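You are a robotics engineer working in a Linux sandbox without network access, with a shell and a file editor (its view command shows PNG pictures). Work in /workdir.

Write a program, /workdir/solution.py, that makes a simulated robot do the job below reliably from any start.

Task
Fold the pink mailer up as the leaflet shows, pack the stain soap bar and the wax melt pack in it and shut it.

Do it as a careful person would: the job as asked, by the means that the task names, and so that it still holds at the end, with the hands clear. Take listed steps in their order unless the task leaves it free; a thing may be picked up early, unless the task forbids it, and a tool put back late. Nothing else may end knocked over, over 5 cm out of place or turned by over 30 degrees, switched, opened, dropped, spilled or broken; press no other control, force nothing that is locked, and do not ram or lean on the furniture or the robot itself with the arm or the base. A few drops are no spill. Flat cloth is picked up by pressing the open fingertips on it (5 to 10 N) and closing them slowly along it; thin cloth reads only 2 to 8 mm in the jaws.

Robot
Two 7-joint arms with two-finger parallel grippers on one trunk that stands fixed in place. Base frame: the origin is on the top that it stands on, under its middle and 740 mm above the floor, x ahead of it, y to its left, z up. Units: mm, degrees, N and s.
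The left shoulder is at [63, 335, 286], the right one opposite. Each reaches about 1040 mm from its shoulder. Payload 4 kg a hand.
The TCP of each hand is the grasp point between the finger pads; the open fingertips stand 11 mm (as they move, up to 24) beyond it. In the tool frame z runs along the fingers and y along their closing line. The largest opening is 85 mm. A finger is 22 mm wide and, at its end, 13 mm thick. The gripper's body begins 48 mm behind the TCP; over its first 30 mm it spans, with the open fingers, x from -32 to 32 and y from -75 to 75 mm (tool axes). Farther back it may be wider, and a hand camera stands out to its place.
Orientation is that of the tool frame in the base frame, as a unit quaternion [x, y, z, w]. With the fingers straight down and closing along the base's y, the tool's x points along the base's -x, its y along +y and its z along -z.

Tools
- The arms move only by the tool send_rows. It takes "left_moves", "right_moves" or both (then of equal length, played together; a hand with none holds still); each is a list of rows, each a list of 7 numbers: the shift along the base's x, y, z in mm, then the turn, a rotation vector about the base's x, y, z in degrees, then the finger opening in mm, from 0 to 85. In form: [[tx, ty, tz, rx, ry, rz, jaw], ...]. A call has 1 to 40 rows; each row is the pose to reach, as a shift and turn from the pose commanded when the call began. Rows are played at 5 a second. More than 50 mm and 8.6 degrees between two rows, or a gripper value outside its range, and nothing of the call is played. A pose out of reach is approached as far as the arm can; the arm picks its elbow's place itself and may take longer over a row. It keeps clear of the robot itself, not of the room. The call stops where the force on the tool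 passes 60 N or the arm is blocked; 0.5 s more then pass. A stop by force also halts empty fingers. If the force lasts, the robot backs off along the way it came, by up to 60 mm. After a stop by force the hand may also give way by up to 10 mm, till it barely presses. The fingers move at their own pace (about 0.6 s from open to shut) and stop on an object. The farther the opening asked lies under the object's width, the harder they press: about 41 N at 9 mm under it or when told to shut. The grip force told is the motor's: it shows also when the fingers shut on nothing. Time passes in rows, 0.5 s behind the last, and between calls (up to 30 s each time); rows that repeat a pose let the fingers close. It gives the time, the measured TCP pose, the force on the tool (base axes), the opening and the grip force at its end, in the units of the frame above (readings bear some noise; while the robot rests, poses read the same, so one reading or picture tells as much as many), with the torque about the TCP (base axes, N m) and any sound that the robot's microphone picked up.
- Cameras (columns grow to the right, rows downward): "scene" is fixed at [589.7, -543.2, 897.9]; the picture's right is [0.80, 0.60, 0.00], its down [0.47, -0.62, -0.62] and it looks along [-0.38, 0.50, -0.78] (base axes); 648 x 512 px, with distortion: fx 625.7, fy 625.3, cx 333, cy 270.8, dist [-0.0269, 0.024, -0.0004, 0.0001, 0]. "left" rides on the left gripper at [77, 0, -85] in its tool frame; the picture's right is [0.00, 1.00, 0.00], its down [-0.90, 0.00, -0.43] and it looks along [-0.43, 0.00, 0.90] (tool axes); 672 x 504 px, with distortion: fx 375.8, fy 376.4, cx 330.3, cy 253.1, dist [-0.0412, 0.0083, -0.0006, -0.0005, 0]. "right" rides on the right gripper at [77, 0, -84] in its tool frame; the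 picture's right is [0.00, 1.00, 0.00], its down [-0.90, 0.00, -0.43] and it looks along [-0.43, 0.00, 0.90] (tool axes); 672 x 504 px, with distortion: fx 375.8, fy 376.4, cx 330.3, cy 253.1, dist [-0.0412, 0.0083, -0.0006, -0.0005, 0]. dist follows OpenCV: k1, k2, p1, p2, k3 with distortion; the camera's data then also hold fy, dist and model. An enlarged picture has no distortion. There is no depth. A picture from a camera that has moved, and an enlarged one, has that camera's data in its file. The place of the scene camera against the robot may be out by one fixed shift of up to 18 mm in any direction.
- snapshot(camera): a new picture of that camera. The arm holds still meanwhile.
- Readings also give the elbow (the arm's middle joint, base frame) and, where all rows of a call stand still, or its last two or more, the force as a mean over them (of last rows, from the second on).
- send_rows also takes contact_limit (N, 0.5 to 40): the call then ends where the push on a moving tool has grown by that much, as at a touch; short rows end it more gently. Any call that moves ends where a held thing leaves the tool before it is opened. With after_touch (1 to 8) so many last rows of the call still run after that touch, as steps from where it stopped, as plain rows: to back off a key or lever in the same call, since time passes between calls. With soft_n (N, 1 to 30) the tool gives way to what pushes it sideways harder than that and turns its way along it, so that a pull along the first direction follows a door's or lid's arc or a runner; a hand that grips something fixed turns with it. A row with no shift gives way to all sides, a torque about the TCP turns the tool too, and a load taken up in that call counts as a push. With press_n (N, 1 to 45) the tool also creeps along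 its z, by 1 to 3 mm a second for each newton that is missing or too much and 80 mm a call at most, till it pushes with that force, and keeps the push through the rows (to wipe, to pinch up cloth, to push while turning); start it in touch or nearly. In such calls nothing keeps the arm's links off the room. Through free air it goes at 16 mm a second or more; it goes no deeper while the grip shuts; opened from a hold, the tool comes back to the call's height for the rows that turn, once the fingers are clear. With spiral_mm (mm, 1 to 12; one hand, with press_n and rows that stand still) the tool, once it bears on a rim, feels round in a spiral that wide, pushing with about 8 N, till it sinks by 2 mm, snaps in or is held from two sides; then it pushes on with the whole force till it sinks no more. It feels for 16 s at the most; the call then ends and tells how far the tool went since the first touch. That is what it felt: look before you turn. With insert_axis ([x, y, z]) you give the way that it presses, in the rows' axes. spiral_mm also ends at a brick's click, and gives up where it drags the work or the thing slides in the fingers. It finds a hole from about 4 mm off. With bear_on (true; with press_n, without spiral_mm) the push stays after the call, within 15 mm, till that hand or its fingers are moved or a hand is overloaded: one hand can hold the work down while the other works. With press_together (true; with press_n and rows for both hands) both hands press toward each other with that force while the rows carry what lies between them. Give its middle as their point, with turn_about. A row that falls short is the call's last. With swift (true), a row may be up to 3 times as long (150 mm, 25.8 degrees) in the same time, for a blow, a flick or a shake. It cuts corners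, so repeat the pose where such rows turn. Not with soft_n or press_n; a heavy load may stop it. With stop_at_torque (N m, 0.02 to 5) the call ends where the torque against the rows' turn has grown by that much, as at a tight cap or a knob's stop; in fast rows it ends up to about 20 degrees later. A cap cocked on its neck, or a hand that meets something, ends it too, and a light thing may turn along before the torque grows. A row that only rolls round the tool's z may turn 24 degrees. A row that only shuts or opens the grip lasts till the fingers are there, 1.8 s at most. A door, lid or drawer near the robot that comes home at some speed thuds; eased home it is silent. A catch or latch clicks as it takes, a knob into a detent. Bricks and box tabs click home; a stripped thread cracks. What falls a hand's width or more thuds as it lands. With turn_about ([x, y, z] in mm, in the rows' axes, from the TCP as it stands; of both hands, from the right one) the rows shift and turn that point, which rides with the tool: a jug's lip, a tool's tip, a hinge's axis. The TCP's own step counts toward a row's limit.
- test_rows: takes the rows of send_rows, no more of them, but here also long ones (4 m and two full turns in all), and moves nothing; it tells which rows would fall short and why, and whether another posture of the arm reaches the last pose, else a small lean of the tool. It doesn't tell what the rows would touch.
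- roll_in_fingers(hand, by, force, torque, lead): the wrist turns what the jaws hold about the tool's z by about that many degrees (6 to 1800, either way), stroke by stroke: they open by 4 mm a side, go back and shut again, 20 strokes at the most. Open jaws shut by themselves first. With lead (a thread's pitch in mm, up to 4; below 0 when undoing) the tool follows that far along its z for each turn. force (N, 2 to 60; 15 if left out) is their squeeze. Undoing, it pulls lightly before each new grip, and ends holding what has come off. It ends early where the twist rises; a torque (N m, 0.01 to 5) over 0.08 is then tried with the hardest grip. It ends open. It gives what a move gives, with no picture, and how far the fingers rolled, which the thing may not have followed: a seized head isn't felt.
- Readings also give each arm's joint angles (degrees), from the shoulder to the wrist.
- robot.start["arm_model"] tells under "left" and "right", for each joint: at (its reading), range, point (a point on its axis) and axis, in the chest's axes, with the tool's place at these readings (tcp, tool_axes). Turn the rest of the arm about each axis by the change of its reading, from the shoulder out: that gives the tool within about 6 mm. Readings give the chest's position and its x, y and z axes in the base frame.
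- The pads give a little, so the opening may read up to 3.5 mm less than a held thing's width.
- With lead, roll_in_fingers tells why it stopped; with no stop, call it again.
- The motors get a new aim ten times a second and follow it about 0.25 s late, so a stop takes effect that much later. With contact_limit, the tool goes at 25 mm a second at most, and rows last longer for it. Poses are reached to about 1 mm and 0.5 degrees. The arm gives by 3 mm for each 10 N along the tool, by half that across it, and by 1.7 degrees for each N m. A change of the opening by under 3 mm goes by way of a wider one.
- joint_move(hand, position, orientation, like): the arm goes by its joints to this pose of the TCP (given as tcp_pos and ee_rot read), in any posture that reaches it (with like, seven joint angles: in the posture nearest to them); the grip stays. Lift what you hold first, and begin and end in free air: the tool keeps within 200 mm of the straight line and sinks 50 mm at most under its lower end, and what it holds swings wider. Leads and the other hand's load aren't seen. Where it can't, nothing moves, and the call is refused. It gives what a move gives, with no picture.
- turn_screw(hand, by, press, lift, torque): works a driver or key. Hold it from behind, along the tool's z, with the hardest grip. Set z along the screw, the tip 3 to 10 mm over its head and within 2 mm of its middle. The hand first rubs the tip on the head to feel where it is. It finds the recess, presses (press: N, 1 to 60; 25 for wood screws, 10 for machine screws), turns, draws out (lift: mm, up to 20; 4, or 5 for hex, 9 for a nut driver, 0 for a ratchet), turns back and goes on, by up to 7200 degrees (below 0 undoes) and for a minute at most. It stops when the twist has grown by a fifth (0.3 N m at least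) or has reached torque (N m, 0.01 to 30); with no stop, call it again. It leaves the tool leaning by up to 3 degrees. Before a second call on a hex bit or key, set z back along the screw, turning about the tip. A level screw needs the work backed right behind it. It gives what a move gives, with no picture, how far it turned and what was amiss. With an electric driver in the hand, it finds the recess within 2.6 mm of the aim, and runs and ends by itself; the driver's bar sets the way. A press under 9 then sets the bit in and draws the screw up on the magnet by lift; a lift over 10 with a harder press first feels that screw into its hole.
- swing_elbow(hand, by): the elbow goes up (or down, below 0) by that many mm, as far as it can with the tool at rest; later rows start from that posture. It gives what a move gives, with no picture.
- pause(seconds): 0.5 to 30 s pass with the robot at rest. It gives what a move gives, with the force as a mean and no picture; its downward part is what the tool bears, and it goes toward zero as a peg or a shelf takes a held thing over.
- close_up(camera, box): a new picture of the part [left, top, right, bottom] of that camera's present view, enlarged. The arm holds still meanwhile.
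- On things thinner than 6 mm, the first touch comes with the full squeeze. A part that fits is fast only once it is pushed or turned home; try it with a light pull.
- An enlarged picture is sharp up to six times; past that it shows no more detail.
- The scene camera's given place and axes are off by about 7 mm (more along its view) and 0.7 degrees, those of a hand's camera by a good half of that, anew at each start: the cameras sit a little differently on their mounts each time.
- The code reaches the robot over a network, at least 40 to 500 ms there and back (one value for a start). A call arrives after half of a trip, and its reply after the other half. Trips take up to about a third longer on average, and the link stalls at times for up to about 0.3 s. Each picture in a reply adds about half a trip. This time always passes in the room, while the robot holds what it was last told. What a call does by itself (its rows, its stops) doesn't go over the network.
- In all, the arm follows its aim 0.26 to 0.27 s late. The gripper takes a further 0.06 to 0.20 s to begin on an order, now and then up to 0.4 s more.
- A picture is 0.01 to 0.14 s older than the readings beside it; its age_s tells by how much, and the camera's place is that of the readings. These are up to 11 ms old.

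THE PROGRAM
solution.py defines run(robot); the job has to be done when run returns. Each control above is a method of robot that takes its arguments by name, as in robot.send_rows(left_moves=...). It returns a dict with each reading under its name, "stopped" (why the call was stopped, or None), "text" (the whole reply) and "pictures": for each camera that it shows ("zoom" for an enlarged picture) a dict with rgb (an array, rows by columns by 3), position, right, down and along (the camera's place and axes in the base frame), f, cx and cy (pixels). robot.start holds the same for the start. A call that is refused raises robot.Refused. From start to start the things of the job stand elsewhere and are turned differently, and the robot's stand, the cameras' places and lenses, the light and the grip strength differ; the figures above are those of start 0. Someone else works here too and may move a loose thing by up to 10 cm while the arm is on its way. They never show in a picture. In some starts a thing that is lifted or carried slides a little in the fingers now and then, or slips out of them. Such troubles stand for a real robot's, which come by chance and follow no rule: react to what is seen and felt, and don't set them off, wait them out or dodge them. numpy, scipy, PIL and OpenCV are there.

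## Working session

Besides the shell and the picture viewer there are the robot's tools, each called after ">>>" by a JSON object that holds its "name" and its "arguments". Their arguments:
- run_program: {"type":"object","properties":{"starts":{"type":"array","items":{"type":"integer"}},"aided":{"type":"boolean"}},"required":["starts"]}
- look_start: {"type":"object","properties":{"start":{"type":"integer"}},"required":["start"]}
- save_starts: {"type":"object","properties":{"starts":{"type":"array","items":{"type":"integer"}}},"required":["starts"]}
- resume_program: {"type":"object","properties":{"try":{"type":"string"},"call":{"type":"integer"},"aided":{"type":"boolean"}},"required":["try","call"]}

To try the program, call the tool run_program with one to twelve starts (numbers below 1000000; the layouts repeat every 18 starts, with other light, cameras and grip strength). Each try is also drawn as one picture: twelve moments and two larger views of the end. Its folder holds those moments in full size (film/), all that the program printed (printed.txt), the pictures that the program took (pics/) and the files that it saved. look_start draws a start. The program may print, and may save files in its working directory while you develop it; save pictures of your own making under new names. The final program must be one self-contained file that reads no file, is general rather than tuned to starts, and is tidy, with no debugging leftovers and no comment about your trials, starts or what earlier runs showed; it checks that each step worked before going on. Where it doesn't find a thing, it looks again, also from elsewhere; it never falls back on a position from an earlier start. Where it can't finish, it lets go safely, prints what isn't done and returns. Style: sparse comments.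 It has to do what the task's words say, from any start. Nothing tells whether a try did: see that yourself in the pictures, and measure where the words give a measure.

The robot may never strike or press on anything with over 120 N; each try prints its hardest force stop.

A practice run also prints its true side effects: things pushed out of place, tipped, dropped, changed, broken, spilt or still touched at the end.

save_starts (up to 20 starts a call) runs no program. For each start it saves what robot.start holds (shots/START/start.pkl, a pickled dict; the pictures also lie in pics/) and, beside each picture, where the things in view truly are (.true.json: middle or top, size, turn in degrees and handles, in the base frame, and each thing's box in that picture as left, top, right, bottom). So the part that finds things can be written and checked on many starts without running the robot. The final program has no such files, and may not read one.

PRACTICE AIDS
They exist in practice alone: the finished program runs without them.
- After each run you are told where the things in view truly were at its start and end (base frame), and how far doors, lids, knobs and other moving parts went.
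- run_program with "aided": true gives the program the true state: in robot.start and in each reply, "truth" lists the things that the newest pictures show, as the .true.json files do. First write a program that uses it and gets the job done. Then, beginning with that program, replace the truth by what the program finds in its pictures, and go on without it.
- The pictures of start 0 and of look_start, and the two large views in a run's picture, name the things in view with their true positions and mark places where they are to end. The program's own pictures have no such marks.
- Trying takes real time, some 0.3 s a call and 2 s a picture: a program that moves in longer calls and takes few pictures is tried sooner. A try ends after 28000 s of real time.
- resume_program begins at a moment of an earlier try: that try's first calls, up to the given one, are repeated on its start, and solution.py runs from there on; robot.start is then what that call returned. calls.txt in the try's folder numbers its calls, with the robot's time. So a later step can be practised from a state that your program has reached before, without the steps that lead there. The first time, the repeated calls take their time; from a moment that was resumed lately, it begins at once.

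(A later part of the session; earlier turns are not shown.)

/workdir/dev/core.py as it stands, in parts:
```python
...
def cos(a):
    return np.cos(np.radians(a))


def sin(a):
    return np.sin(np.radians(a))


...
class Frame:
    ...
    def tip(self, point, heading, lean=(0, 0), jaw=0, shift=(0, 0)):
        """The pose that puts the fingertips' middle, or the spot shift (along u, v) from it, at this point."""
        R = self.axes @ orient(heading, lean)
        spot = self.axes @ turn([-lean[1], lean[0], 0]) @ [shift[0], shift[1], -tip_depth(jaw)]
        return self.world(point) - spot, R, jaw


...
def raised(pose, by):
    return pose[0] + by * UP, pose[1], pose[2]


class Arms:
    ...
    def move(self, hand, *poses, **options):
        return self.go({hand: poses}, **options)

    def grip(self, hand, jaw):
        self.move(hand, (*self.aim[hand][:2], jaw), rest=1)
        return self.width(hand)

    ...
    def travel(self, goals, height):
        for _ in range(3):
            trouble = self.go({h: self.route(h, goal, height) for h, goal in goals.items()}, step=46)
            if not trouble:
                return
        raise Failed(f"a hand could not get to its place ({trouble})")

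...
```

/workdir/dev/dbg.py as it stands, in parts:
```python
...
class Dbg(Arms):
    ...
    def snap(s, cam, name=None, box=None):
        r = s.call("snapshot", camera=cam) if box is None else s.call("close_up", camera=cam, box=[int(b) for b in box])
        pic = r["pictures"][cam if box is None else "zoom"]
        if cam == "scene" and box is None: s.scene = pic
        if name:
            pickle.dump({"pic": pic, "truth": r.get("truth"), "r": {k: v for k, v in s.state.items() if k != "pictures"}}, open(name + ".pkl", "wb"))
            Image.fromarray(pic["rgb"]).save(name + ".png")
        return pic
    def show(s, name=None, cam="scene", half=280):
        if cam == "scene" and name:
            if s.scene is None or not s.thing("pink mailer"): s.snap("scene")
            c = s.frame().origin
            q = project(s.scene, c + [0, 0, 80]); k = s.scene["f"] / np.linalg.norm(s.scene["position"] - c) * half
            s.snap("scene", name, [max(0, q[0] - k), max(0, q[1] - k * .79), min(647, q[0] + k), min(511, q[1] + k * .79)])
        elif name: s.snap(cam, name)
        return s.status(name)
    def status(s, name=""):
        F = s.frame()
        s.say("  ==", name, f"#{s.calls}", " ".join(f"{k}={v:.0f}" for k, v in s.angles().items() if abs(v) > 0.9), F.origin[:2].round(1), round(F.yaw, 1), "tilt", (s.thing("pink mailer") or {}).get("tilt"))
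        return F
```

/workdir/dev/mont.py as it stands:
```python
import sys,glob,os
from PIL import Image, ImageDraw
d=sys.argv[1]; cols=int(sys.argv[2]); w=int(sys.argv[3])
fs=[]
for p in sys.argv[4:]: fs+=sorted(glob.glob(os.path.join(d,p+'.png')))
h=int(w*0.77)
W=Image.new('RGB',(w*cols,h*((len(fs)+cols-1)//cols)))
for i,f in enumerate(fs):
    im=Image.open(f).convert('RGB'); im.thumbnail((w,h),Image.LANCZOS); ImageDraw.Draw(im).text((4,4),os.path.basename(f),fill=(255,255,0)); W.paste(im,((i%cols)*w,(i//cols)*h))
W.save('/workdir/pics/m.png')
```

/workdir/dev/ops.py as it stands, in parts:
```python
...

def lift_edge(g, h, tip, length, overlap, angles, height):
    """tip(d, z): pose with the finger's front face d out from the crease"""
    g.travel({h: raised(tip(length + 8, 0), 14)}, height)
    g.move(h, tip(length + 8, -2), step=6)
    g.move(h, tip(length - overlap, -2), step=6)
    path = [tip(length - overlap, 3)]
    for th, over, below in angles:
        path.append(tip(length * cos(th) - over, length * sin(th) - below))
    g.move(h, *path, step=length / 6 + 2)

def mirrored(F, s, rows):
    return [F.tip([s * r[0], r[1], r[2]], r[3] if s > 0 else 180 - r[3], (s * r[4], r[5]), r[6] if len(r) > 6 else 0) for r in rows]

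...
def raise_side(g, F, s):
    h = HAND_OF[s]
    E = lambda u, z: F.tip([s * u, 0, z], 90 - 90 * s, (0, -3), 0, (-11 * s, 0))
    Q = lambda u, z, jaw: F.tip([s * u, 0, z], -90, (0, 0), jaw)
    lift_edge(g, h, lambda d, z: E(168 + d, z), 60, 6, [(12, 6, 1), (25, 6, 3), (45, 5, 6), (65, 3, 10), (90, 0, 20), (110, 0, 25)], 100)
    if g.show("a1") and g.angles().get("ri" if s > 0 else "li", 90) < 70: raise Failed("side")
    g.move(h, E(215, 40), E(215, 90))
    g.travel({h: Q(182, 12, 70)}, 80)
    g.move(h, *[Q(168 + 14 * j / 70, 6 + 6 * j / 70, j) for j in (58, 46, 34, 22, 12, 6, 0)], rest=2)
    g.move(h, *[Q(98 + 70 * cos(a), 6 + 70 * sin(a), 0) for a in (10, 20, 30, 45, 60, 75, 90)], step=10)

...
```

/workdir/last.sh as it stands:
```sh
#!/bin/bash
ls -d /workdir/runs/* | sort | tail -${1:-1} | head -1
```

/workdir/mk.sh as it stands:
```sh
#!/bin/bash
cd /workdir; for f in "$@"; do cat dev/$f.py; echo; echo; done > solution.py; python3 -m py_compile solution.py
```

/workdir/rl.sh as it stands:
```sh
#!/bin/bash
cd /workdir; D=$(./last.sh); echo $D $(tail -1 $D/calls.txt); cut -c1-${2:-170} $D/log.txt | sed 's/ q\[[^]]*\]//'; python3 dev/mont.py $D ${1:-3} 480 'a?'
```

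View /workdir/pics/m.png

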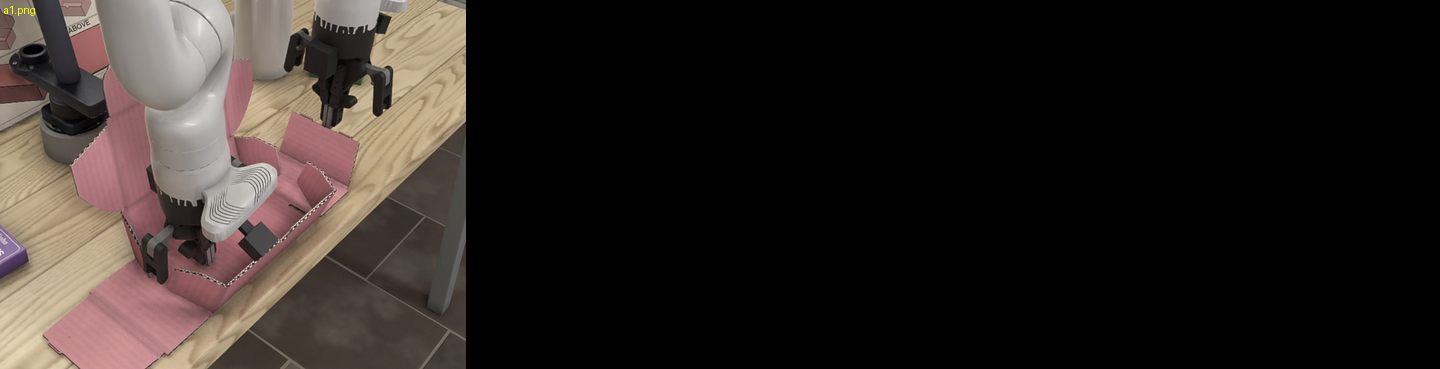

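```bash
cd /workdir
python3 - <<'E'
s=open('dev/ops.py').read()
a=s.index("def lift_edge"); b=s.index("def mirrored")
s=s[:a]+'''def lift_edge(g, h, tip, length, overlap, height):
    """tip(d, z): pose with the finger's front face d out from the crease"""
    g.travel({h: raised(tip(length + 8, 0), 14)}, height)
    g.move(h, tip(length + 8, -2), step=6)
    g.move(h, tip(length - overlap, -2), step=6)
    arc = [(3, 1), (12, 1), (22, 1), (32, .85), (44, .7), (56, .5), (68, .2)]
    g.move(h, *[tip((length - overlap * k) * cos(a), (length - overlap * k) * sin(a)) for a, k in arc], step=14)
    g.move(h, tip(length + 6, length), tip(length + 4, 14))

'''+s[b:]
a=s.index("    lift_edge(g, h, lambda d, z: E(168"); b=s.index('    if g.show("a1")')
s=s[:a]+'''    lift_edge(g, h, lambda d, z: E(168 + d, z), 60, 6, 100)
    g.move(h, E(218, 18), E(207, 30), E(196, 34), E(186, 31), E(172, 28), E(162, 26), step=10)
'''+s[b:]
open('dev/ops.py','w').write(s)
E
./mk.sh core dbg ops e21
```

```text
(no output)
```

>>> {"name": "resume_program", "arguments": {"try": "033_start10", "call": 79, "aided": true}}

```text
start 10: the program ran to its end; ended at 265 s after 54 calls; force stops 0; side effects: gift box left front ear is still touched; gift box left back ear is still touched; gift box right side is still touched; gift box right inner is still touched; picture: runs/038_start10/film.png
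truly, at the start (base frame, mm): pink mailer middle [214.0, 93.0, 2.0], turned 112.0 degrees; stain soap bar middle [166.0, 394.0, 10.0], turned -157.0 degrees; pink mailer inside top [210.0, 92.0, 3.0], turned 112.0 degrees; wax melt pack middle [89.0, -202.0, 10.0], turned -3.0 degrees; pink mailer left front ear middle [343.0, 15.0, 2.0], turned to -0.0 degrees (shut 90.0, open 0.0); pink mailer front wall middle [298.0, 128.0, 2.0], turned to 0.0 degrees (shut 90.0, open 0.0); pink mailer left outer wall middle [264.0, -27.0, 2.0], turned to -0.0 degrees (shut 90.0, open 0.0); pink mailer left wall top middle [277.0, -59.0, 2.0], turned to 0.0 degrees (shut 90.0, open 0.0); pink mailer left inner wall middle [290.0, -91.0, 2.0], turned to 0.0 degrees (shut 90.0, open 0.0); pink mailer left back ear middle [178.0, -53.0, 2.0], turned to 0.0 degrees (shut 90.0, open 0.0); pink mailer right front ear middle [250.0, 239.0, 2.0], turned to -0.0 degrees (shut 90.0, open 0.0); pink mailer back wall middle [130.0, 59.0, 2.0], turned to -0.0 degrees (shut 90.0, open 0.0); pink mailer right outer wall middle [165.0, 213.0, 2.0], turned to -0.0 degrees (shut 90.0, open 0.0); pink mailer right wall top middle [151.0, 246.0, 2.0], turned to 0.0 degrees (shut 90.0, open 0.0); pink mailer left lid wing middle [90.0, -77.0, 2.0], turned to 0.0 degrees (shut 90.0, open 0.0)
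truly, at the end (base frame, mm): pink mailer middle [283.0, 1.0, 2.0], turned 90.0 degrees; stain soap bar middle [166.0, 394.0, 10.0], turned -157.0 degrees; pink mailer inside top [279.0, 1.0, 3.0], turned 90.0 degrees; wax melt pack middle [89.0, -202.0, 10.0], turned -3.0 degrees; pink mailer right wall top middle [283.0, 96.0, 67.0], turned to 54.4 degrees (shut 90.0, open 0.0); pink mailer right inner wall middle [283.0, 92.0, 38.0], turned to 122.0 degrees (shut 90.0, open 0.0); pink mailer right outer wall middle [283.0, 99.0, 33.0], turned to 90.4 degrees (shut 90.0, open 0.0); pink mailer right front ear middle [318.0, 96.0, 34.0], turned to 90.0 degrees (shut 90.0, open 0.0); pink mailer right back ear middle [247.0, 96.0, 34.0], turned to 90.0 degrees (shut 90.0, open 0.0); pink mailer left front ear middle [321.0, -105.0, 33.0], turned to 64.9 degrees (shut 90.0, open 0.0); pink mailer left back ear middle [244.0, -105.0, 34.0], turned to 64.1 degrees (shut 90.0, open 0.0); pink mailer left lid wing middle [218.0, -109.0, 122.0], turned to -0.3 degrees (shut 90.0, open 0.0); pink mailer left outer wall middle [283.0, -129.0, 2.0], turned to 0.4 degrees (shut 90.0, open 0.0); pink mailer right lid wing middle [219.0, 111.0, 122.0], turned to 0.5 degrees (shut 90.0, open 0.0); pink mailer left wall top middle [283.0, -164.0, 2.0], turned to -1.1 degrees (shut 90.0, open 0.0); pink mailer front wall middle [345.0, 1.0, 33.0], turned to 85.5 degrees (shut 90.0, open 0.0)
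truly, parts that move: pink mailer left front ear turns from 90 (shut) to 0 (open) degrees: -0 at the start, -0 to 70.3 on the way, 64.9 at the end; pink mailer front wall turns from 90 (shut) to 0 (open) degrees: 0 at the start, 0 to 85.5 on the way, 85.5 at the end; pink mailer left outer wall turns from 90 (shut) to 0 (open) degrees: -0 at the start, -0 to 0.5 on the way, 0.4 at the end; pink mailer left wall top turns from 90 (shut) to 0 (open) degrees: 0 at the start, -1.2 to 0 on the way, -1.1 at the end; pink mailer left inner wall turns from 90 (shut) to 0 (open) degrees: 0 at the start, 0 to 1.1 on the way, 1 at the end; pink mailer left back ear turns from 90 (shut) to 0 (open) degrees: 0 at the start, 0 to 69.3 on the way, 64.1 at the end; pink mailer right front ear turns from 90 (shut) to 0 (open) degrees: -0 at the start, -0 to 90 on the way, 90 at the end; pink mailer back wall turns from 90 (shut) to 0 (open) degrees: -0 at the start, -0 to 85.2 on the way, 85.2 at the end
```

```bash
cd /workdir; ./rl.sh 3
```

```text
/workdir/runs/038_start10 133 265.2 s snapshot
  ==  #1 ri=1 rt=-1 lfe=69 rbe=69 rfe=69 lt=-1 lbe=68 li=1 F=70 [283.   -0.7] 90.0 tilt 0
#2 t179 r tip[-46,-2,15] e[-0.9,-0.4,0.4] F[-0.6,0.2,0.3] w0.0 lfe=69 lbe=68 F=70 B=74 rbe=69 rfe=69 L=8
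#3 t180 r tip[-46,-2,4] e[-0.9,-0.3,9.8] F[-4.1,2.3,24.2] w0.0 
#4 t182 r tip[-46,-2,4] e[-0.8,-0.3,9.6] F[-7.7,4.7,33.6] w0.0 
#5 t184 l tip[187,1,24] e[0.3,-0.0,-8.3] F[0.6,-0.5,0.7] w0.0 
#6 t188 l tip[248,-1,14] e[1.3,-0.6,-0.3] F[0.4,0.0,-0.3] w0.0 
#7 t189 l tip[247,0,0] e[0.2,-0.0,2.2] F[-1.0,-1.4,8.5] w0.0 
#8 t190 l tip[240,0,0] e[6.8,0.4,2.3] F[12.6,-2.1,7.3] w0.0 
#9 t193 l tip[205,1,57] e[4.3,0.9,2.3] F[5.5,1.9,10.1] w0.0 ri=59 rt=6
#10 t194 l tip[243,-1,14] e[-0.2,-0.8,0.3] F[-0.5,-0.7,0.3] w0.0 ri=26 rt=0
#11 t198 l tip[174,-1,26] e[1.3,-0.7,0.0] F[3.4,-1.1,0.5] w0.0 ri=93 rt=12
  == a1 #12 ri=94 rt=12 lfe=69 lbe=68 F=70 rfe=69 rbe=69 B=74 lt=-1 [282.8  -0.4] 90.0 tilt 0
#13 t200 l tip[226,0,90] e[0.1,0.8,-0.3] F[0.0,0.0,0.3] w0.0 ri=47 rt=1
#14 t204 l tip[181,-1,12] e[-0.4,-0.6,0.0] F[-0.0,0.3,0.9] w69.8 
#15 t206 l tip[168,0,6] e[0.9,0.0,-0.2] F[1.4,1.7,0.5] w3.2 ri=82 rt=7
#16 t210 l tip[99,0,74] e[1.5,-0.5,-2.1] F[1.2,-2.4,-6.4] w3.2 ri=3 rt=-2 ro=90 rfe=90 rbe=90 F=67 B=70
#17 t212 l tip[99,0,74] e[1.8,-0.5,-2.0] F[1.0,-0.1,-0.6] w10.4 ri=14 rt=-0 ro=86 rfe=88 rbe=88
#18 t214 l tip[98,0,65] e[0.7,-0.5,-0.1] F[1.4,0.1,1.7] w10.4 
#19 t220 l tip[98,0,65] e[0.8,-0.7,-0.2] F[2.3,1.2,0.2] w3.0 ri=3 rt=-2 ro=90 rfe=90 rbe=90
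#20 t224 l tip[164,0,6] e[3.1,-0.4,-0.1] F[4.0,-1.4,3.3] w5.7 ri=38 rt=50 ro=4 rbe=69 rfe=69
  ==  #20 ri=38 rt=50 ro=4 lfe=69 lbe=68 rbe=69 rfe=69 F=67 B=70 lt=-1 [283.2   0.4] 90.0 tilt 0
#21 t226 l tip[142,0,50] e[3.3,-0.5,0.1] F[4.5,0.6,3.8] w3.5 ri=17 rt=27 ro=48
#22 t227 r tip[-47,-6,19] e[1.4,0.4,-14.3] F[0.5,-0.1,-0.6] w0.0 
#23 t228 r tip[-47,-7,89] e[0.1,-0.9,0.5] F[0.5,0.1,-0.1] w0.0 
#24 t230 r tip[-104,-36,95] e[-0.1,-0.6,0.5] F[0.2,0.4,-0.5] w0.0 
#25 t234 r tip[-104,-36,86] e[-0.7,-0.5,0.8] F[0.5,-0.3,-0.6] w85.2 
#26 t235 r tip[-104,1,79] e[-0.8,0.6,1.1] F[-0.9,0.7,0.6] w85.2 
#27 t236 r tip[-105,-1,66] e[-1.2,-0.5,1.6] F[-0.6,-0.3,1.1] w85.2 
#28 t240 r tip[-104,0,60] e[0.0,0.0,2.7] F[-0.5,0.6,5.6] w46.0 rfe=82 rbe=82
  == a0 #29 ri=18 rt=27 ro=46 lfe=70 lbe=69 rfe=82 rbe=82 lt=-1 li=1 [283.  -4.] 90.0 tilt 0
  == a4 #30 ri=18 rt=27 ro=46 lfe=70 lbe=69 rfe=82 rbe=82 lt=-1 li=1 [283.  -4.] 90.0 tilt 0
#31 t242 l tip[143,-1,50] e[0.5,-0.8,-0.6] F[0.3,-0.0,0.0] w24.8 ri=24 rt=24 ro=39 rfe=80 rbe=80
#32 t244 l tip[141,0,135] e[-0.3,-0.2,0.4] F[0.5,1.1,-0.1] w24.8 lbe=69 ri=28 rt=22 F=85 B=85
#33 t247 l tip[162,-1,85] e[0.4,-0.6,-0.1] F[0.7,-0.6,1.7] w60.6 ri=56 rt=35 rbe=78
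#34 t248 l tip[132,0,82] e[0.8,-0.4,0.4] F[1.3,-0.1,1.6] w60.6 ri=61 rt=38 ro=55 rfe=83 rbe=83
#35 t249 l tip[95,0,75] e[0.3,-0.2,-0.2] F[0.3,0.4,0.9] w54.9 ro=75 rfe=87 rbe=87
#36 t251 l tip[83,-1,62] e[0.3,-0.8,1.9] F[0.8,-0.6,9.0] w50.4 ri=67 rt=41 ro=82
  == a1 #37 ri=67 rt=41 ro=82 lfe=70 lbe=68 rfe=88 rbe=88 lt=-1 L=6 [283.  -4.] 90.0 tilt 0
#38 t253 l tip[82,-1,50] e[0.3,-0.8,-0.1] F[-0.7,-0.1,1.9] w46.3 rt=46 ri=75 ro=89 rfe=89 rbe=89
  ==  #39 rt=46 ri=75 ro=89 rfe=89 rbe=89 lfe=69 lbe=68 lt=-1 F=85 [283.  -4.] 90.0 tilt 0
#40 t255 l tip[83,0,41] e[0.2,-0.2,-0.3] F[0.3,0.7,0.9] w43.1 ri=86 rt=47 ro=85
  ==  #41 ri=86 rt=47 ro=85 rfe=89 rbe=89 lfe=69 lbe=68 lt=-1 F=85 [283.  -4.] 90.0 tilt 0
#42 t257 l tip[86,0,35] e[-0.2,-0.4,-0.1] F[-1.7,-1.5,2.5] w36.6 ri=95 ro=87
  ==  #43 ri=95 rt=48 ro=87 rfe=89 rbe=89 lfe=69 lbe=68 lt=-1 F=85 [283.   -3.7] 90.0 tilt 0
#44 t259 l tip[88,0,32] e[-0.2,-0.5,0.2] F[-1.2,0.1,0.8] w28.5 ri=106 lbe=67
  ==  #45 rt=46 ri=106 ro=88 rfe=89 rbe=89 lfe=68 lbe=67 lt=-1 F=85 [283.  -2.] 90.0 tilt 0
#46 t260 l tip[91,-1,30] e[1.0,-0.6,-0.6] F[-0.4,-0.6,-0.2] w18.9 rt=45 ri=118 ro=90 lfe=66
  ==  #47 rt=45 ri=118 ro=90 rfe=90 rbe=90 lfe=66 lbe=65 lt=-1 F=85 [283.    0.3] 90.0 tilt 0
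#48 t262 l tip[92,-1,30] e[-0.5,-0.6,0.0] F[-1.7,0.5,1.4] w14.4 ri=124 lbe=65
  ==  #49 rt=46 ri=124 ro=90 rfe=90 rbe=90 lfe=66 lbe=65 lt=-1 F=85 [283.    0.5] 90.0 tilt 0
#50 t263 l tip[93,-1,30] e[0.0,-0.5,-0.1] F[-1.6,-0.0,0.3] w12.0 rt=50
  ==  #51 rt=51 ri=124 ro=90 rfe=90 rbe=90 lfe=65 lbe=64 lt=-1 F=85 [283.   1.] 90.0 tilt 0
  == a2 #52 rt=52 ri=123 ro=90 rfe=90 rbe=90 lfe=65 lbe=64 lt=-1 F=86 [283.   1.] 90.0 tilt 0
  == a3 #53 rt=53 ri=123 ro=90 rfe=90 rbe=90 lfe=65 lbe=64 lt=-1 F=86 [283.   1.] 90.0 tilt 0
  == a5 #54 rt=54 ri=122 ro=90 rfe=90 rbe=90 lfe=65 lbe=64 lt=-1 F=86 [283.   1.] 90.0 tilt 0
```

View /workdir/pics/m.png

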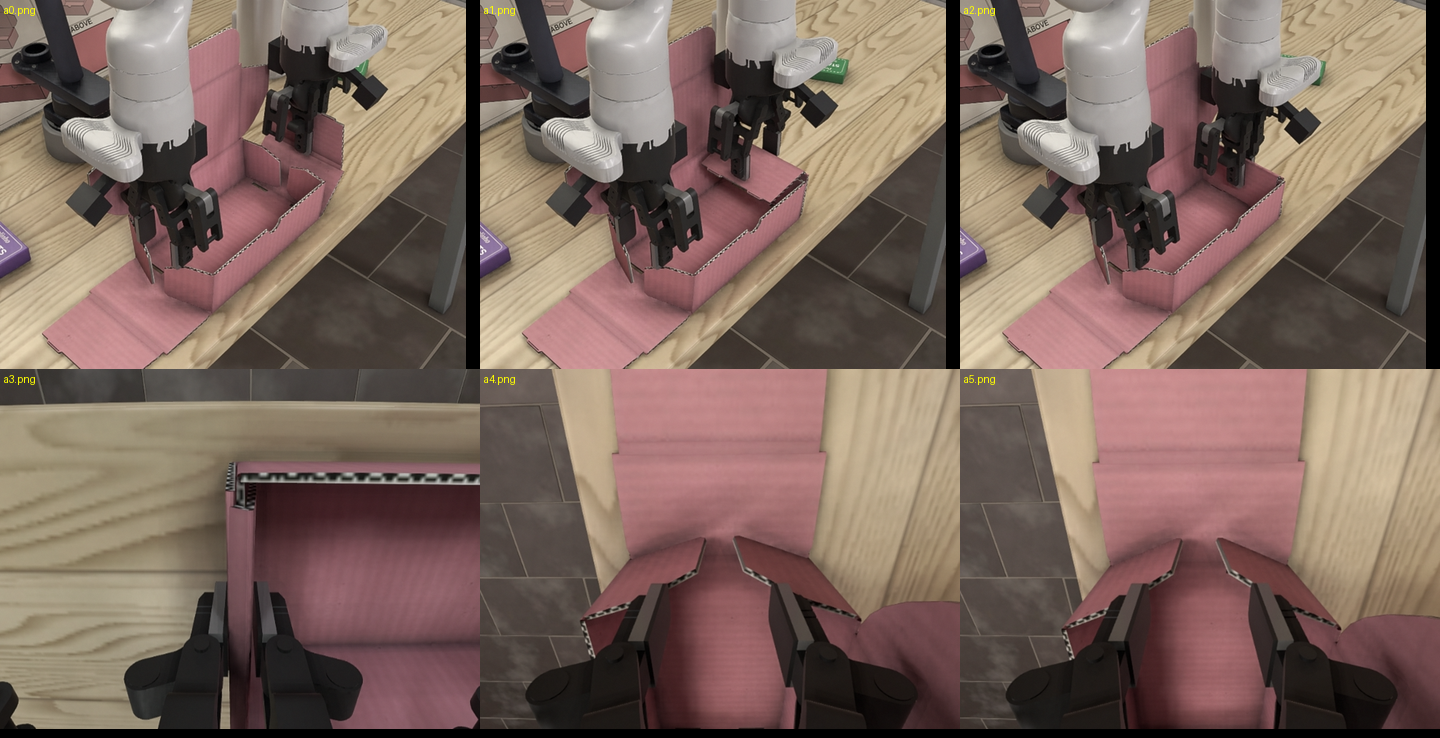

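```bash
cd /workdir
cat > dev/e23.py <<'E'
def run(robot):
    g = Dbg(robot); g.snap("scene")
    F = g.status()
    h, s = "left", 1
    Q = lambda u, z, jaw: F.tip([s * u, 0, z], -90, (0, 0), jaw)
    def st(): g.snap("scene"); g.status()
    g.move(h, Q(94.6, 30, 7), rest=2); st()
    g.move(h, Q(94.6, 22, 7), step=2); st()
    g.move(h, Q(94.6, 14, 7), step=2); st()
    g.move(h, Q(94.6, 16, 0), rest=3); st()
    g.move(h, Q(94.6, 8, 0), step=2); st()
    g.show("a0", "left")
    g.move(h, Q(94.6, 16, 18), rest=3); st()
    g.move(h, Q(94.6, 16, 30), rest=3); st()
    g.show("a1", "left")
E
./mk.sh core dbg ops e23
```

```text
(no output)
```

>>> {"name": "resume_program", "arguments": {"try": "038_start10", "call": 133, "aided": true}}

```text
start 10: the program ran to its end; ended at 282 s after 17 calls; force stops 0; side effects: gift box left front ear is still touched; gift box right side is still touched; gift box right inner is still touched; picture: runs/039_start10/film.png
truly, at the start (base frame, mm): pink mailer middle [214.0, 93.0, 2.0], turned 112.0 degrees; stain soap bar middle [166.0, 394.0, 10.0], turned -157.0 degrees; pink mailer inside top [210.0, 92.0, 3.0], turned 112.0 degrees; wax melt pack middle [89.0, -202.0, 10.0], turned -3.0 degrees; pink mailer left front ear middle [343.0, 15.0, 2.0], turned to -0.0 degrees (shut 90.0, open 0.0); pink mailer front wall middle [298.0, 128.0, 2.0], turned to 0.0 degrees (shut 90.0, open 0.0); pink mailer left outer wall middle [264.0, -27.0, 2.0], turned to -0.0 degrees (shut 90.0, open 0.0); pink mailer left wall top middle [277.0, -59.0, 2.0], turned to 0.0 degrees (shut 90.0, open 0.0); pink mailer left inner wall middle [290.0, -91.0, 2.0], turned to 0.0 degrees (shut 90.0, open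 0.0); pink mailer left back ear middle [178.0, -53.0, 2.0], turned to 0.0 degrees (shut 90.0, open 0.0); pink mailer right front ear middle [250.0, 239.0, 2.0], turned to -0.0 degrees (shut 90.0, open 0.0); pink mailer back wall middle [130.0, 59.0, 2.0], turned to -0.0 degrees (shut 90.0, open 0.0); pink mailer right outer wall middle [165.0, 213.0, 2.0], turned to -0.0 degrees (shut 90.0, open 0.0); pink mailer right wall top middle [151.0, 246.0, 2.0], turned to 0.0 degrees (shut 90.0, open 0.0); pink mailer left lid wing middle [90.0, -77.0, 2.0], turned to 0.0 degrees (shut 90.0, open 0.0)
truly, at the end (base frame, mm): pink mailer middle [280.0, 9.0, 2.0], turned 91.0 degrees; stain soap bar middle [166.0, 394.0, 10.0], turned -157.0 degrees; pink mailer inside top [276.0, 9.0, 3.0], turned 91.0 degrees; wax melt pack middle [89.0, -202.0, 10.0], turned -3.0 degrees; pink mailer right inner wall middle [280.0, 91.0, 41.0], turned to 107.3 degrees (shut 90.0, open 0.0); pink mailer right outer wall middle [280.0, 108.0, 33.0], turned to 88.9 degrees (shut 90.0, open 0.0); pink mailer right wall top middle [280.0, 106.0, 67.0], turned to 49.3 degrees (shut 90.0, open 0.0); pink mailer right front ear middle [317.0, 105.0, 35.0], turned to 89.3 degrees (shut 90.0, open 0.0); pink mailer left front ear middle [321.0, -97.0, 35.0], turned to 63.2 degrees (shut 90.0, open 0.0); pink mailer left back ear middle [242.0, -97.0, 35.0], turned to 64.3 degrees (shut 90.0, open 0.0); pink mailer left lid wing middle [213.0, -102.0, 122.0], turned to 0.4 degrees (shut 90.0, open 0.0); pink mailer left outer wall middle [282.0, -121.0, 2.0], turned to 0.4 degrees (shut 90.0, open 0.0); pink mailer left wall top middle [282.0, -155.0, 2.0], turned to -1.0 degrees (shut 90.0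, open 0.0); pink mailer front wall middle [344.0, 10.0, 32.0], turned to 82.1 degrees (shut 90.0, open 0.0); pink mailer back wall middle [217.0, 9.0, 33.0], turned to 82.1 degrees (shut 90.0, open 0.0); pink mailer right lid wing middle [211.0, 119.0, 122.0], turned to 0.5 degrees (shut 90.0, open 0.0)
truly, parts that move: pink mailer left front ear turns from 90 (shut) to 0 (open) degrees: -0 at the start, -0 to 69.5 on the way, 63.2 at the end; pink mailer front wall turns from 90 (shut) to 0 (open) degrees: 0 at the start, 0 to 85.8 on the way, 82.1 at the end; pink mailer left outer wall turns from 90 (shut) to 0 (open) degrees: -0 at the start, -0 to 0.8 on the way, 0.4 at the end; pink mailer left wall top turns from 90 (shut) to 0 (open) degrees: 0 at the start, -1.2 to 0 on the way, -1 at the end; pink mailer left inner wall turns from 90 (shut) to 0 (open) degrees: 0 at the start, 0 to 1.1 on the way, 1 at the end; pink mailer left back ear turns from 90 (shut) to 0 (open) degrees: 0 at the start, 0 to 67.8 on the way, 64.3 at the end; pink mailer right front ear turns from 90 (shut) to 0 (open) degrees: -0 at the start, -0 to 90.3 on the way, 89.3 at the end; pink mailer back wall turns from 90 (shut) to 0 (open) degrees: -0 at the start, -0 to 85 on the way, 82.1 at the end
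```

```bash
cd /workdir; ./rl.sh 2
```

```text
/workdir/runs/039_start10 150 281.8 s snapshot
  ==  #1 rt=57 ri=120 ro=90 rfe=90 rbe=90 lfe=65 lbe=64 lt=-1 F=82 [ 2.82e+02 -2.00e-01] 90.0 tilt 0
#2 t268 l tip[95,-2,30] e[-0.3,0.2,0.0] F[0.1,-0.2,-0.2] w9.2 rt=59 ri=120 ro=90 rfe=90 rbe=90 lfe=65 lbe=64 F=82
  ==  #3 rt=59 ri=120 ro=90 rfe=90 rbe=90 lfe=65 lbe=64 lt=-1 F=82 [281.  -1.] 90.8 tilt 0
#4 t270 l tip[95,-2,27] e[-0.5,-0.4,4.9] F[2.0,-0.2,14.0] w9.2 
  ==  #5 ri=119 rt=60 ro=90 rfe=90 rbe=90 lfe=65 lbe=64 lt=-1 F=82 [281.   -1.1] 90.3 tilt 0
#6 t272 l tip[95,-2,19] e[-0.4,-0.7,5.0] F[3.1,-0.8,14.2] w9.2 ri=119 rt=61
  ==  #7 ri=119 ro=90 rt=61 rfe=90 rbe=90 lfe=65 lbe=64 lt=-1 F=82 [281.   -1.1] 90.3 tilt 0
#8 t274 l tip[95,-2,18] e[-0.5,-0.2,2.5] F[1.8,-1.5,7.6] w9.2 
  ==  #9 ri=119 ro=90 rt=61 rfe=90 rbe=90 lfe=65 lbe=64 lt=-1 F=82 [281.   -1.1] 90.3 tilt 0
#10 t276 l tip[95,-2,14] e[-0.5,-0.4,6.4] F[1.4,-0.0,17.4] w9.2 
  ==  #11 ri=118 ro=90 rt=61 rfe=90 rbe=90 lfe=65 lbe=64 lt=-1 F=82 [281.   -1.1] 90.3 tilt 0
  == a0 #12 ri=118 ro=90 rt=61 rfe=90 rbe=90 lfe=65 lbe=64 lt=-1 F=82 [281.   -1.1] 90.3 tilt 0
#13 t279 l tip[91,-3,15] e[0.4,0.3,-0.5] F[0.2,-0.1,-0.4] w16.8 rt=53
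  ==  #14 ri=118 ro=90 rt=53 rfe=90 rbe=90 lfe=66 lbe=64 lt=-1 F=82 [280.8   3.3] 90.8 tilt 1
#15 t281 l tip[85,-3,16] e[0.3,0.2,0.4] F[-0.7,0.1,0.3] w30.5 ri=107 rt=49 lfe=63 B=82
  ==  #16 ri=107 ro=89 rt=49 rfe=89 rbe=89 lfe=63 lbe=64 lt=-1 F=82 B=82 [280.2   9.4] 90.8 tilt 0
  == a1 #17 ri=107 ro=89 rt=49 rfe=89 rbe=89 lfe=63 lbe=64 lt=-1 F=82 B=82 [280.2   9.4] 90.8 tilt 0
```

```bash
cd /workdir
cat > dev/e23.py <<'E'
def run(robot):
    g = Dbg(robot); g.snap("scene")
    F = g.status()
    h, s = "left", 1
    Q = lambda v, z, jaw, lean: F.tip([s * 94.6, v, z], -90, (0, -lean), jaw)
    def st(): g.snap("scene"); g.status()
    g.move(h, Q(0, 30, 13, 0), rest=1); st()
    g.move(h, Q(20, 26, 13, 27), step=6); st()
    g.grip(h, 0)
    for z in (20, 15, 10, 5, 0, -4):
        g.move(h, Q(20, z, 0, 27), step=3); st()
    g.show("a0", "left"); g.show("a1")
    g.move(h, Q(20, 24, 0, 27), step=6); st()
    g.move(h, Q(20, 24, 18, 27), rest=3); st()
    g.move(h, Q(20, 24, 40, 27), rest=3); st()
    g.show("a2", "left"); g.show("a3")
E
./mk.sh core dbg ops e23
```

```text
(no output)
```

>>> {"name": "resume_program", "arguments": {"try": "038_start10", "call": 133, "aided": true}}

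```text
start 10: the program ran to its end; ended at 291 s after 28 calls; force stops 0; side effects: gift box left front ear is still touched; gift box right inner is still touched; picture: runs/040_start10/film.png
truly, at the start (base frame, mm): pink mailer middle [214.0, 93.0, 2.0], turned 112.0 degrees; stain soap bar middle [166.0, 394.0, 10.0], turned -157.0 degrees; pink mailer inside top [210.0, 92.0, 3.0], turned 112.0 degrees; wax melt pack middle [89.0, -202.0, 10.0], turned -3.0 degrees; pink mailer left front ear middle [343.0, 15.0, 2.0], turned to -0.0 degrees (shut 90.0, open 0.0); pink mailer front wall middle [298.0, 128.0, 2.0], turned to 0.0 degrees (shut 90.0, open 0.0); pink mailer left outer wall middle [264.0, -27.0, 2.0], turned to -0.0 degrees (shut 90.0, open 0.0); pink mailer left wall top middle [277.0, -59.0, 2.0], turned to 0.0 degrees (shut 90.0, open 0.0); pink mailer left inner wall middle [290.0, -91.0, 2.0], turned to 0.0 degrees (shut 90.0, open 0.0); pink mailer left back ear middle [178.0, -53.0, 2.0], turned to 0.0 degrees (shut 90.0, open 0.0); pink mailer right front ear middle [250.0, 239.0, 2.0], turned to -0.0 degrees (shut 90.0, open 0.0); pink mailer back wall middle [130.0, 59.0, 2.0], turned to -0.0 degrees (shut 90.0, open 0.0); pink mailer right outer wall middle [165.0, 213.0, 2.0], turned to -0.0 degrees (shut 90.0, open 0.0); pink mailer right wall top middle [151.0, 246.0, 2.0], turned to 0.0 degrees (shut 90.0, open 0.0); pink mailer left lid wing middle [90.0, -77.0, 2.0], turned to 0.0 degrees (shut 90.0, open 0.0)
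truly, at the end (base frame, mm): pink mailer middle [272.0, 5.0, 2.0], turned 93.0 degrees; stain soap bar middle [166.0, 394.0, 10.0], turned -157.0 degrees; pink mailer inside top [268.0, 5.0, 3.0], turned 93.0 degrees; wax melt pack middle [89.0, -202.0, 10.0], turned -3.0 degrees; pink mailer right inner wall middle [268.0, 86.0, 41.0], turned to 103.5 degrees (shut 90.0, open 0.0); pink mailer right outer wall middle [267.0, 104.0, 33.0], turned to 88.5 degrees (shut 90.0, open 0.0); pink mailer right wall top middle [267.0, 102.0, 67.0], turned to 50.5 degrees (shut 90.0, open 0.0); pink mailer right front ear middle [304.0, 103.0, 35.0], turned to 89.2 degrees (shut 90.0, open 0.0); pink mailer right back ear middle [230.0, 98.0, 35.0], turned to 89.2 degrees (shut 90.0, open 0.0); pink mailer left front ear middle [320.0, -101.0, 34.0], turned to 56.8 degrees (shut 90.0, open 0.0); pink mailer left back ear middle [239.0, -103.0, 35.0], turned to 64.3 degrees (shut 90.0, open 0.0); pink mailer left outer wall middle [280.0, -124.0, 2.0], turned to 0.6 degrees (shut 90.0, open 0.0); pink mailer left lid wing middle [211.0, -109.0, 122.0], turned to 0.4 degrees (shut 90.0, open 0.0); pink mailer left wall top middle [282.0, -159.0, 2.0], turned to -0.5 degrees (shut 90.0, open 0.0); pink mailer front wall middle [335.0, 9.0, 32.0], turned to 82.3 degrees (shut 90.0, open 0.0); pink mailer right lid wing middle [198.0, 112.0, 122.0], turned to 0.5 degrees (shut 90.0, open 0.0)
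truly, parts that move: pink mailer left front ear turns from 90 (shut) to 0 (open) degrees: -0 at the start, -0 to 65.3 on the way, 56.8 at the end; pink mailer front wall turns from 90 (shut) to 0 (open) degrees: 0 at the start, 0 to 82.6 on the way, 82.3 at the end; pink mailer left outer wall turns from 90 (shut) to 0 (open) degrees: -0 at the start, -0 to 3.2 on the way, 0.6 at the end; pink mailer left wall top turns from 90 (shut) to 0 (open) degrees: 0 at the start, -1 to 0 on the way, -0.5 at the end; pink mailer left inner wall turns from 90 (shut) to 0 (open) degrees: 0 at the start, 0 to 0 on the way, 0 at the end; pink mailer left back ear turns from 90 (shut) to 0 (open) degrees: 0 at the start, 0 to 64.3 on the way, 64.3 at the end; pink mailer right front ear turns from 90 (shut) to 0 (open) degrees: -0 at the start, -0 to 90 on the way, 89.2 at the end; pink mailer back wall turns from 90 (shut) to 0 (open) degrees: -0 at the start, -0 to 82.6 on the way, 82.6 at the end
```

```bash
cd /workdir; ./rl.sh 2
```

```text
/workdir/runs/040_start10 161 290.3 s close_up
  ==  #1 rt=57 ri=120 ro=90 rfe=90 rbe=90 lfe=65 lbe=64 lt=-1 F=82 [ 2.82e+02 -2.00e-01] 90.0 tilt 0
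#2 t268 l tip[93,-2,30] e[-0.2,-0.3,0.1] F[-0.8,-1.0,-0.1] w13.7 rt=54 ri=118 ro=90 rfe=90 rbe=90 lfe=64 lbe=64 F=82
  ==  #3 rt=54 ri=118 ro=90 rfe=90 rbe=90 lfe=64 lbe=64 lt=-1 F=82 [281.    1.4] 90.3 tilt 0
#4 t270 l tip[93,5,28] e[-0.7,-0.6,1.8] F[2.2,-0.4,3.8] w14.2 ri=121 rt=52 lfe=63
  ==  #5 ri=121 ro=90 rt=52 rfe=90 rbe=90 lfe=62 lbe=64 lt=-1 F=82 B=82 [272.8   0.8] 93.2 tilt 0
#6 t272 l tip[95,6,27] e[0.3,-0.4,1.1] F[1.6,-1.5,1.0] w9.6 rt=58 B=82
#7 t273 l tip[95,6,26] e[0.2,-0.6,6.6] F[3.8,-0.7,16.0] w9.6 rt=60
  ==  #8 ri=120 ro=90 rt=60 rfe=90 rbe=90 lfe=62 lbe=64 lt=-1 F=82 B=82 [ 2.718e+02 -2.000e-01] 92.1 tilt 0
#9 t274 l tip[95,6,25] e[0.0,-0.6,10.3] F[6.0,-0.7,27.3] w9.6 ri=119
  ==  #10 ri=119 ro=90 rt=61 rfe=90 rbe=90 lfe=62 lbe=64 lt=-1 F=82 [ 2.718e+02 -1.000e-01] 92.1 tilt 0
#11 t276 l tip[95,6,20] e[0.2,-0.5,10.5] F[4.2,-1.2,26.9] w9.9 rt=61
  ==  #12 ri=118 ro=90 rt=61 rfe=90 rbe=90 lfe=62 lbe=64 lt=-1 F=82 [271.8  -0.3] 92.1 tilt 0
#13 t278 l tip[95,6,14] e[0.2,-0.5,9.5] F[4.6,-0.5,26.7] w9.9 
  ==  #14 ri=118 ro=90 rt=62 rfe=90 rbe=90 lfe=62 lbe=64 lt=-1 F=82 [272.   -0.3] 92.1 tilt 0
#15 t279 l tip[95,6,10] e[0.3,-0.3,10.2] F[4.8,-0.5,26.5] w9.9 ri=117
  ==  #16 ro=90 ri=117 rfe=90 rt=63 rbe=90 lfe=62 lbe=64 lt=-1 F=82 B=82 [272.   -0.4] 92.1 tilt 0
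#17 t281 l tip[95,6,9] e[0.4,-0.5,12.9] F[6.1,1.0,37.7] w9.9 rt=64
  ==  #18 ro=90 ri=116 rfe=90 rt=64 rbe=90 lfe=62 lbe=64 lt=-1 F=82 B=82 [272.   -0.4] 92.1 tilt 0
  == a0 #19 ro=90 ri=115 rfe=90 rt=65 rbe=90 lfe=62 lbe=64 lt=-1 F=82 B=82 [272.   -0.4] 92.1 tilt 0
  == a1 #20 ro=90 ri=114 rfe=90 rt=66 rbe=90 lfe=62 lbe=64 lt=-1 F=82 B=82 [272.   -0.4] 92.1 tilt 0
#21 t284 l tip[94,5,23] e[0.2,0.5,-1.2] F[1.0,-1.1,-0.3] w10.8 ri=114 rt=66 lo=3
  ==  #22 ro=90 ri=114 rfe=90 rt=66 rbe=90 lfe=64 lbe=64 lo=3 F=83 B=83 [271.   1.] 92.9 tilt 4
#23 t287 l tip[91,6,24] e[0.1,0.2,-0.4] F[0.8,0.2,0.0] w17.2 ri=116 rt=55 lfe=61
  ==  #24 ri=116 ro=90 rt=55 rfe=90 rbe=90 lfe=61 lbe=64 lo=2 F=82 [272.3   4. ] 92.9 tilt 2
#25 t289 l tip[89,6,24] e[-0.4,0.6,0.1] F[-0.7,-0.2,0.4] w39.8 ri=104 ro=88 rt=50 lfe=57 lo=1
  ==  #26 ri=104 ro=88 rt=50 rfe=89 rbe=89 lfe=57 lbe=64 F=82 [272.3   5.4] 93.2 tilt 0
  == a2 #27 ri=104 ro=88 rt=50 rfe=89 rbe=89 lfe=57 lbe=64 F=82 [272.3   5.4] 93.2 tilt 0
  == a3 #28 ri=104 ro=88 rt=50 rfe=89 rbe=89 lfe=57 lbe=64 F=82 [272.3   5.4] 93.2 tilt 0
```

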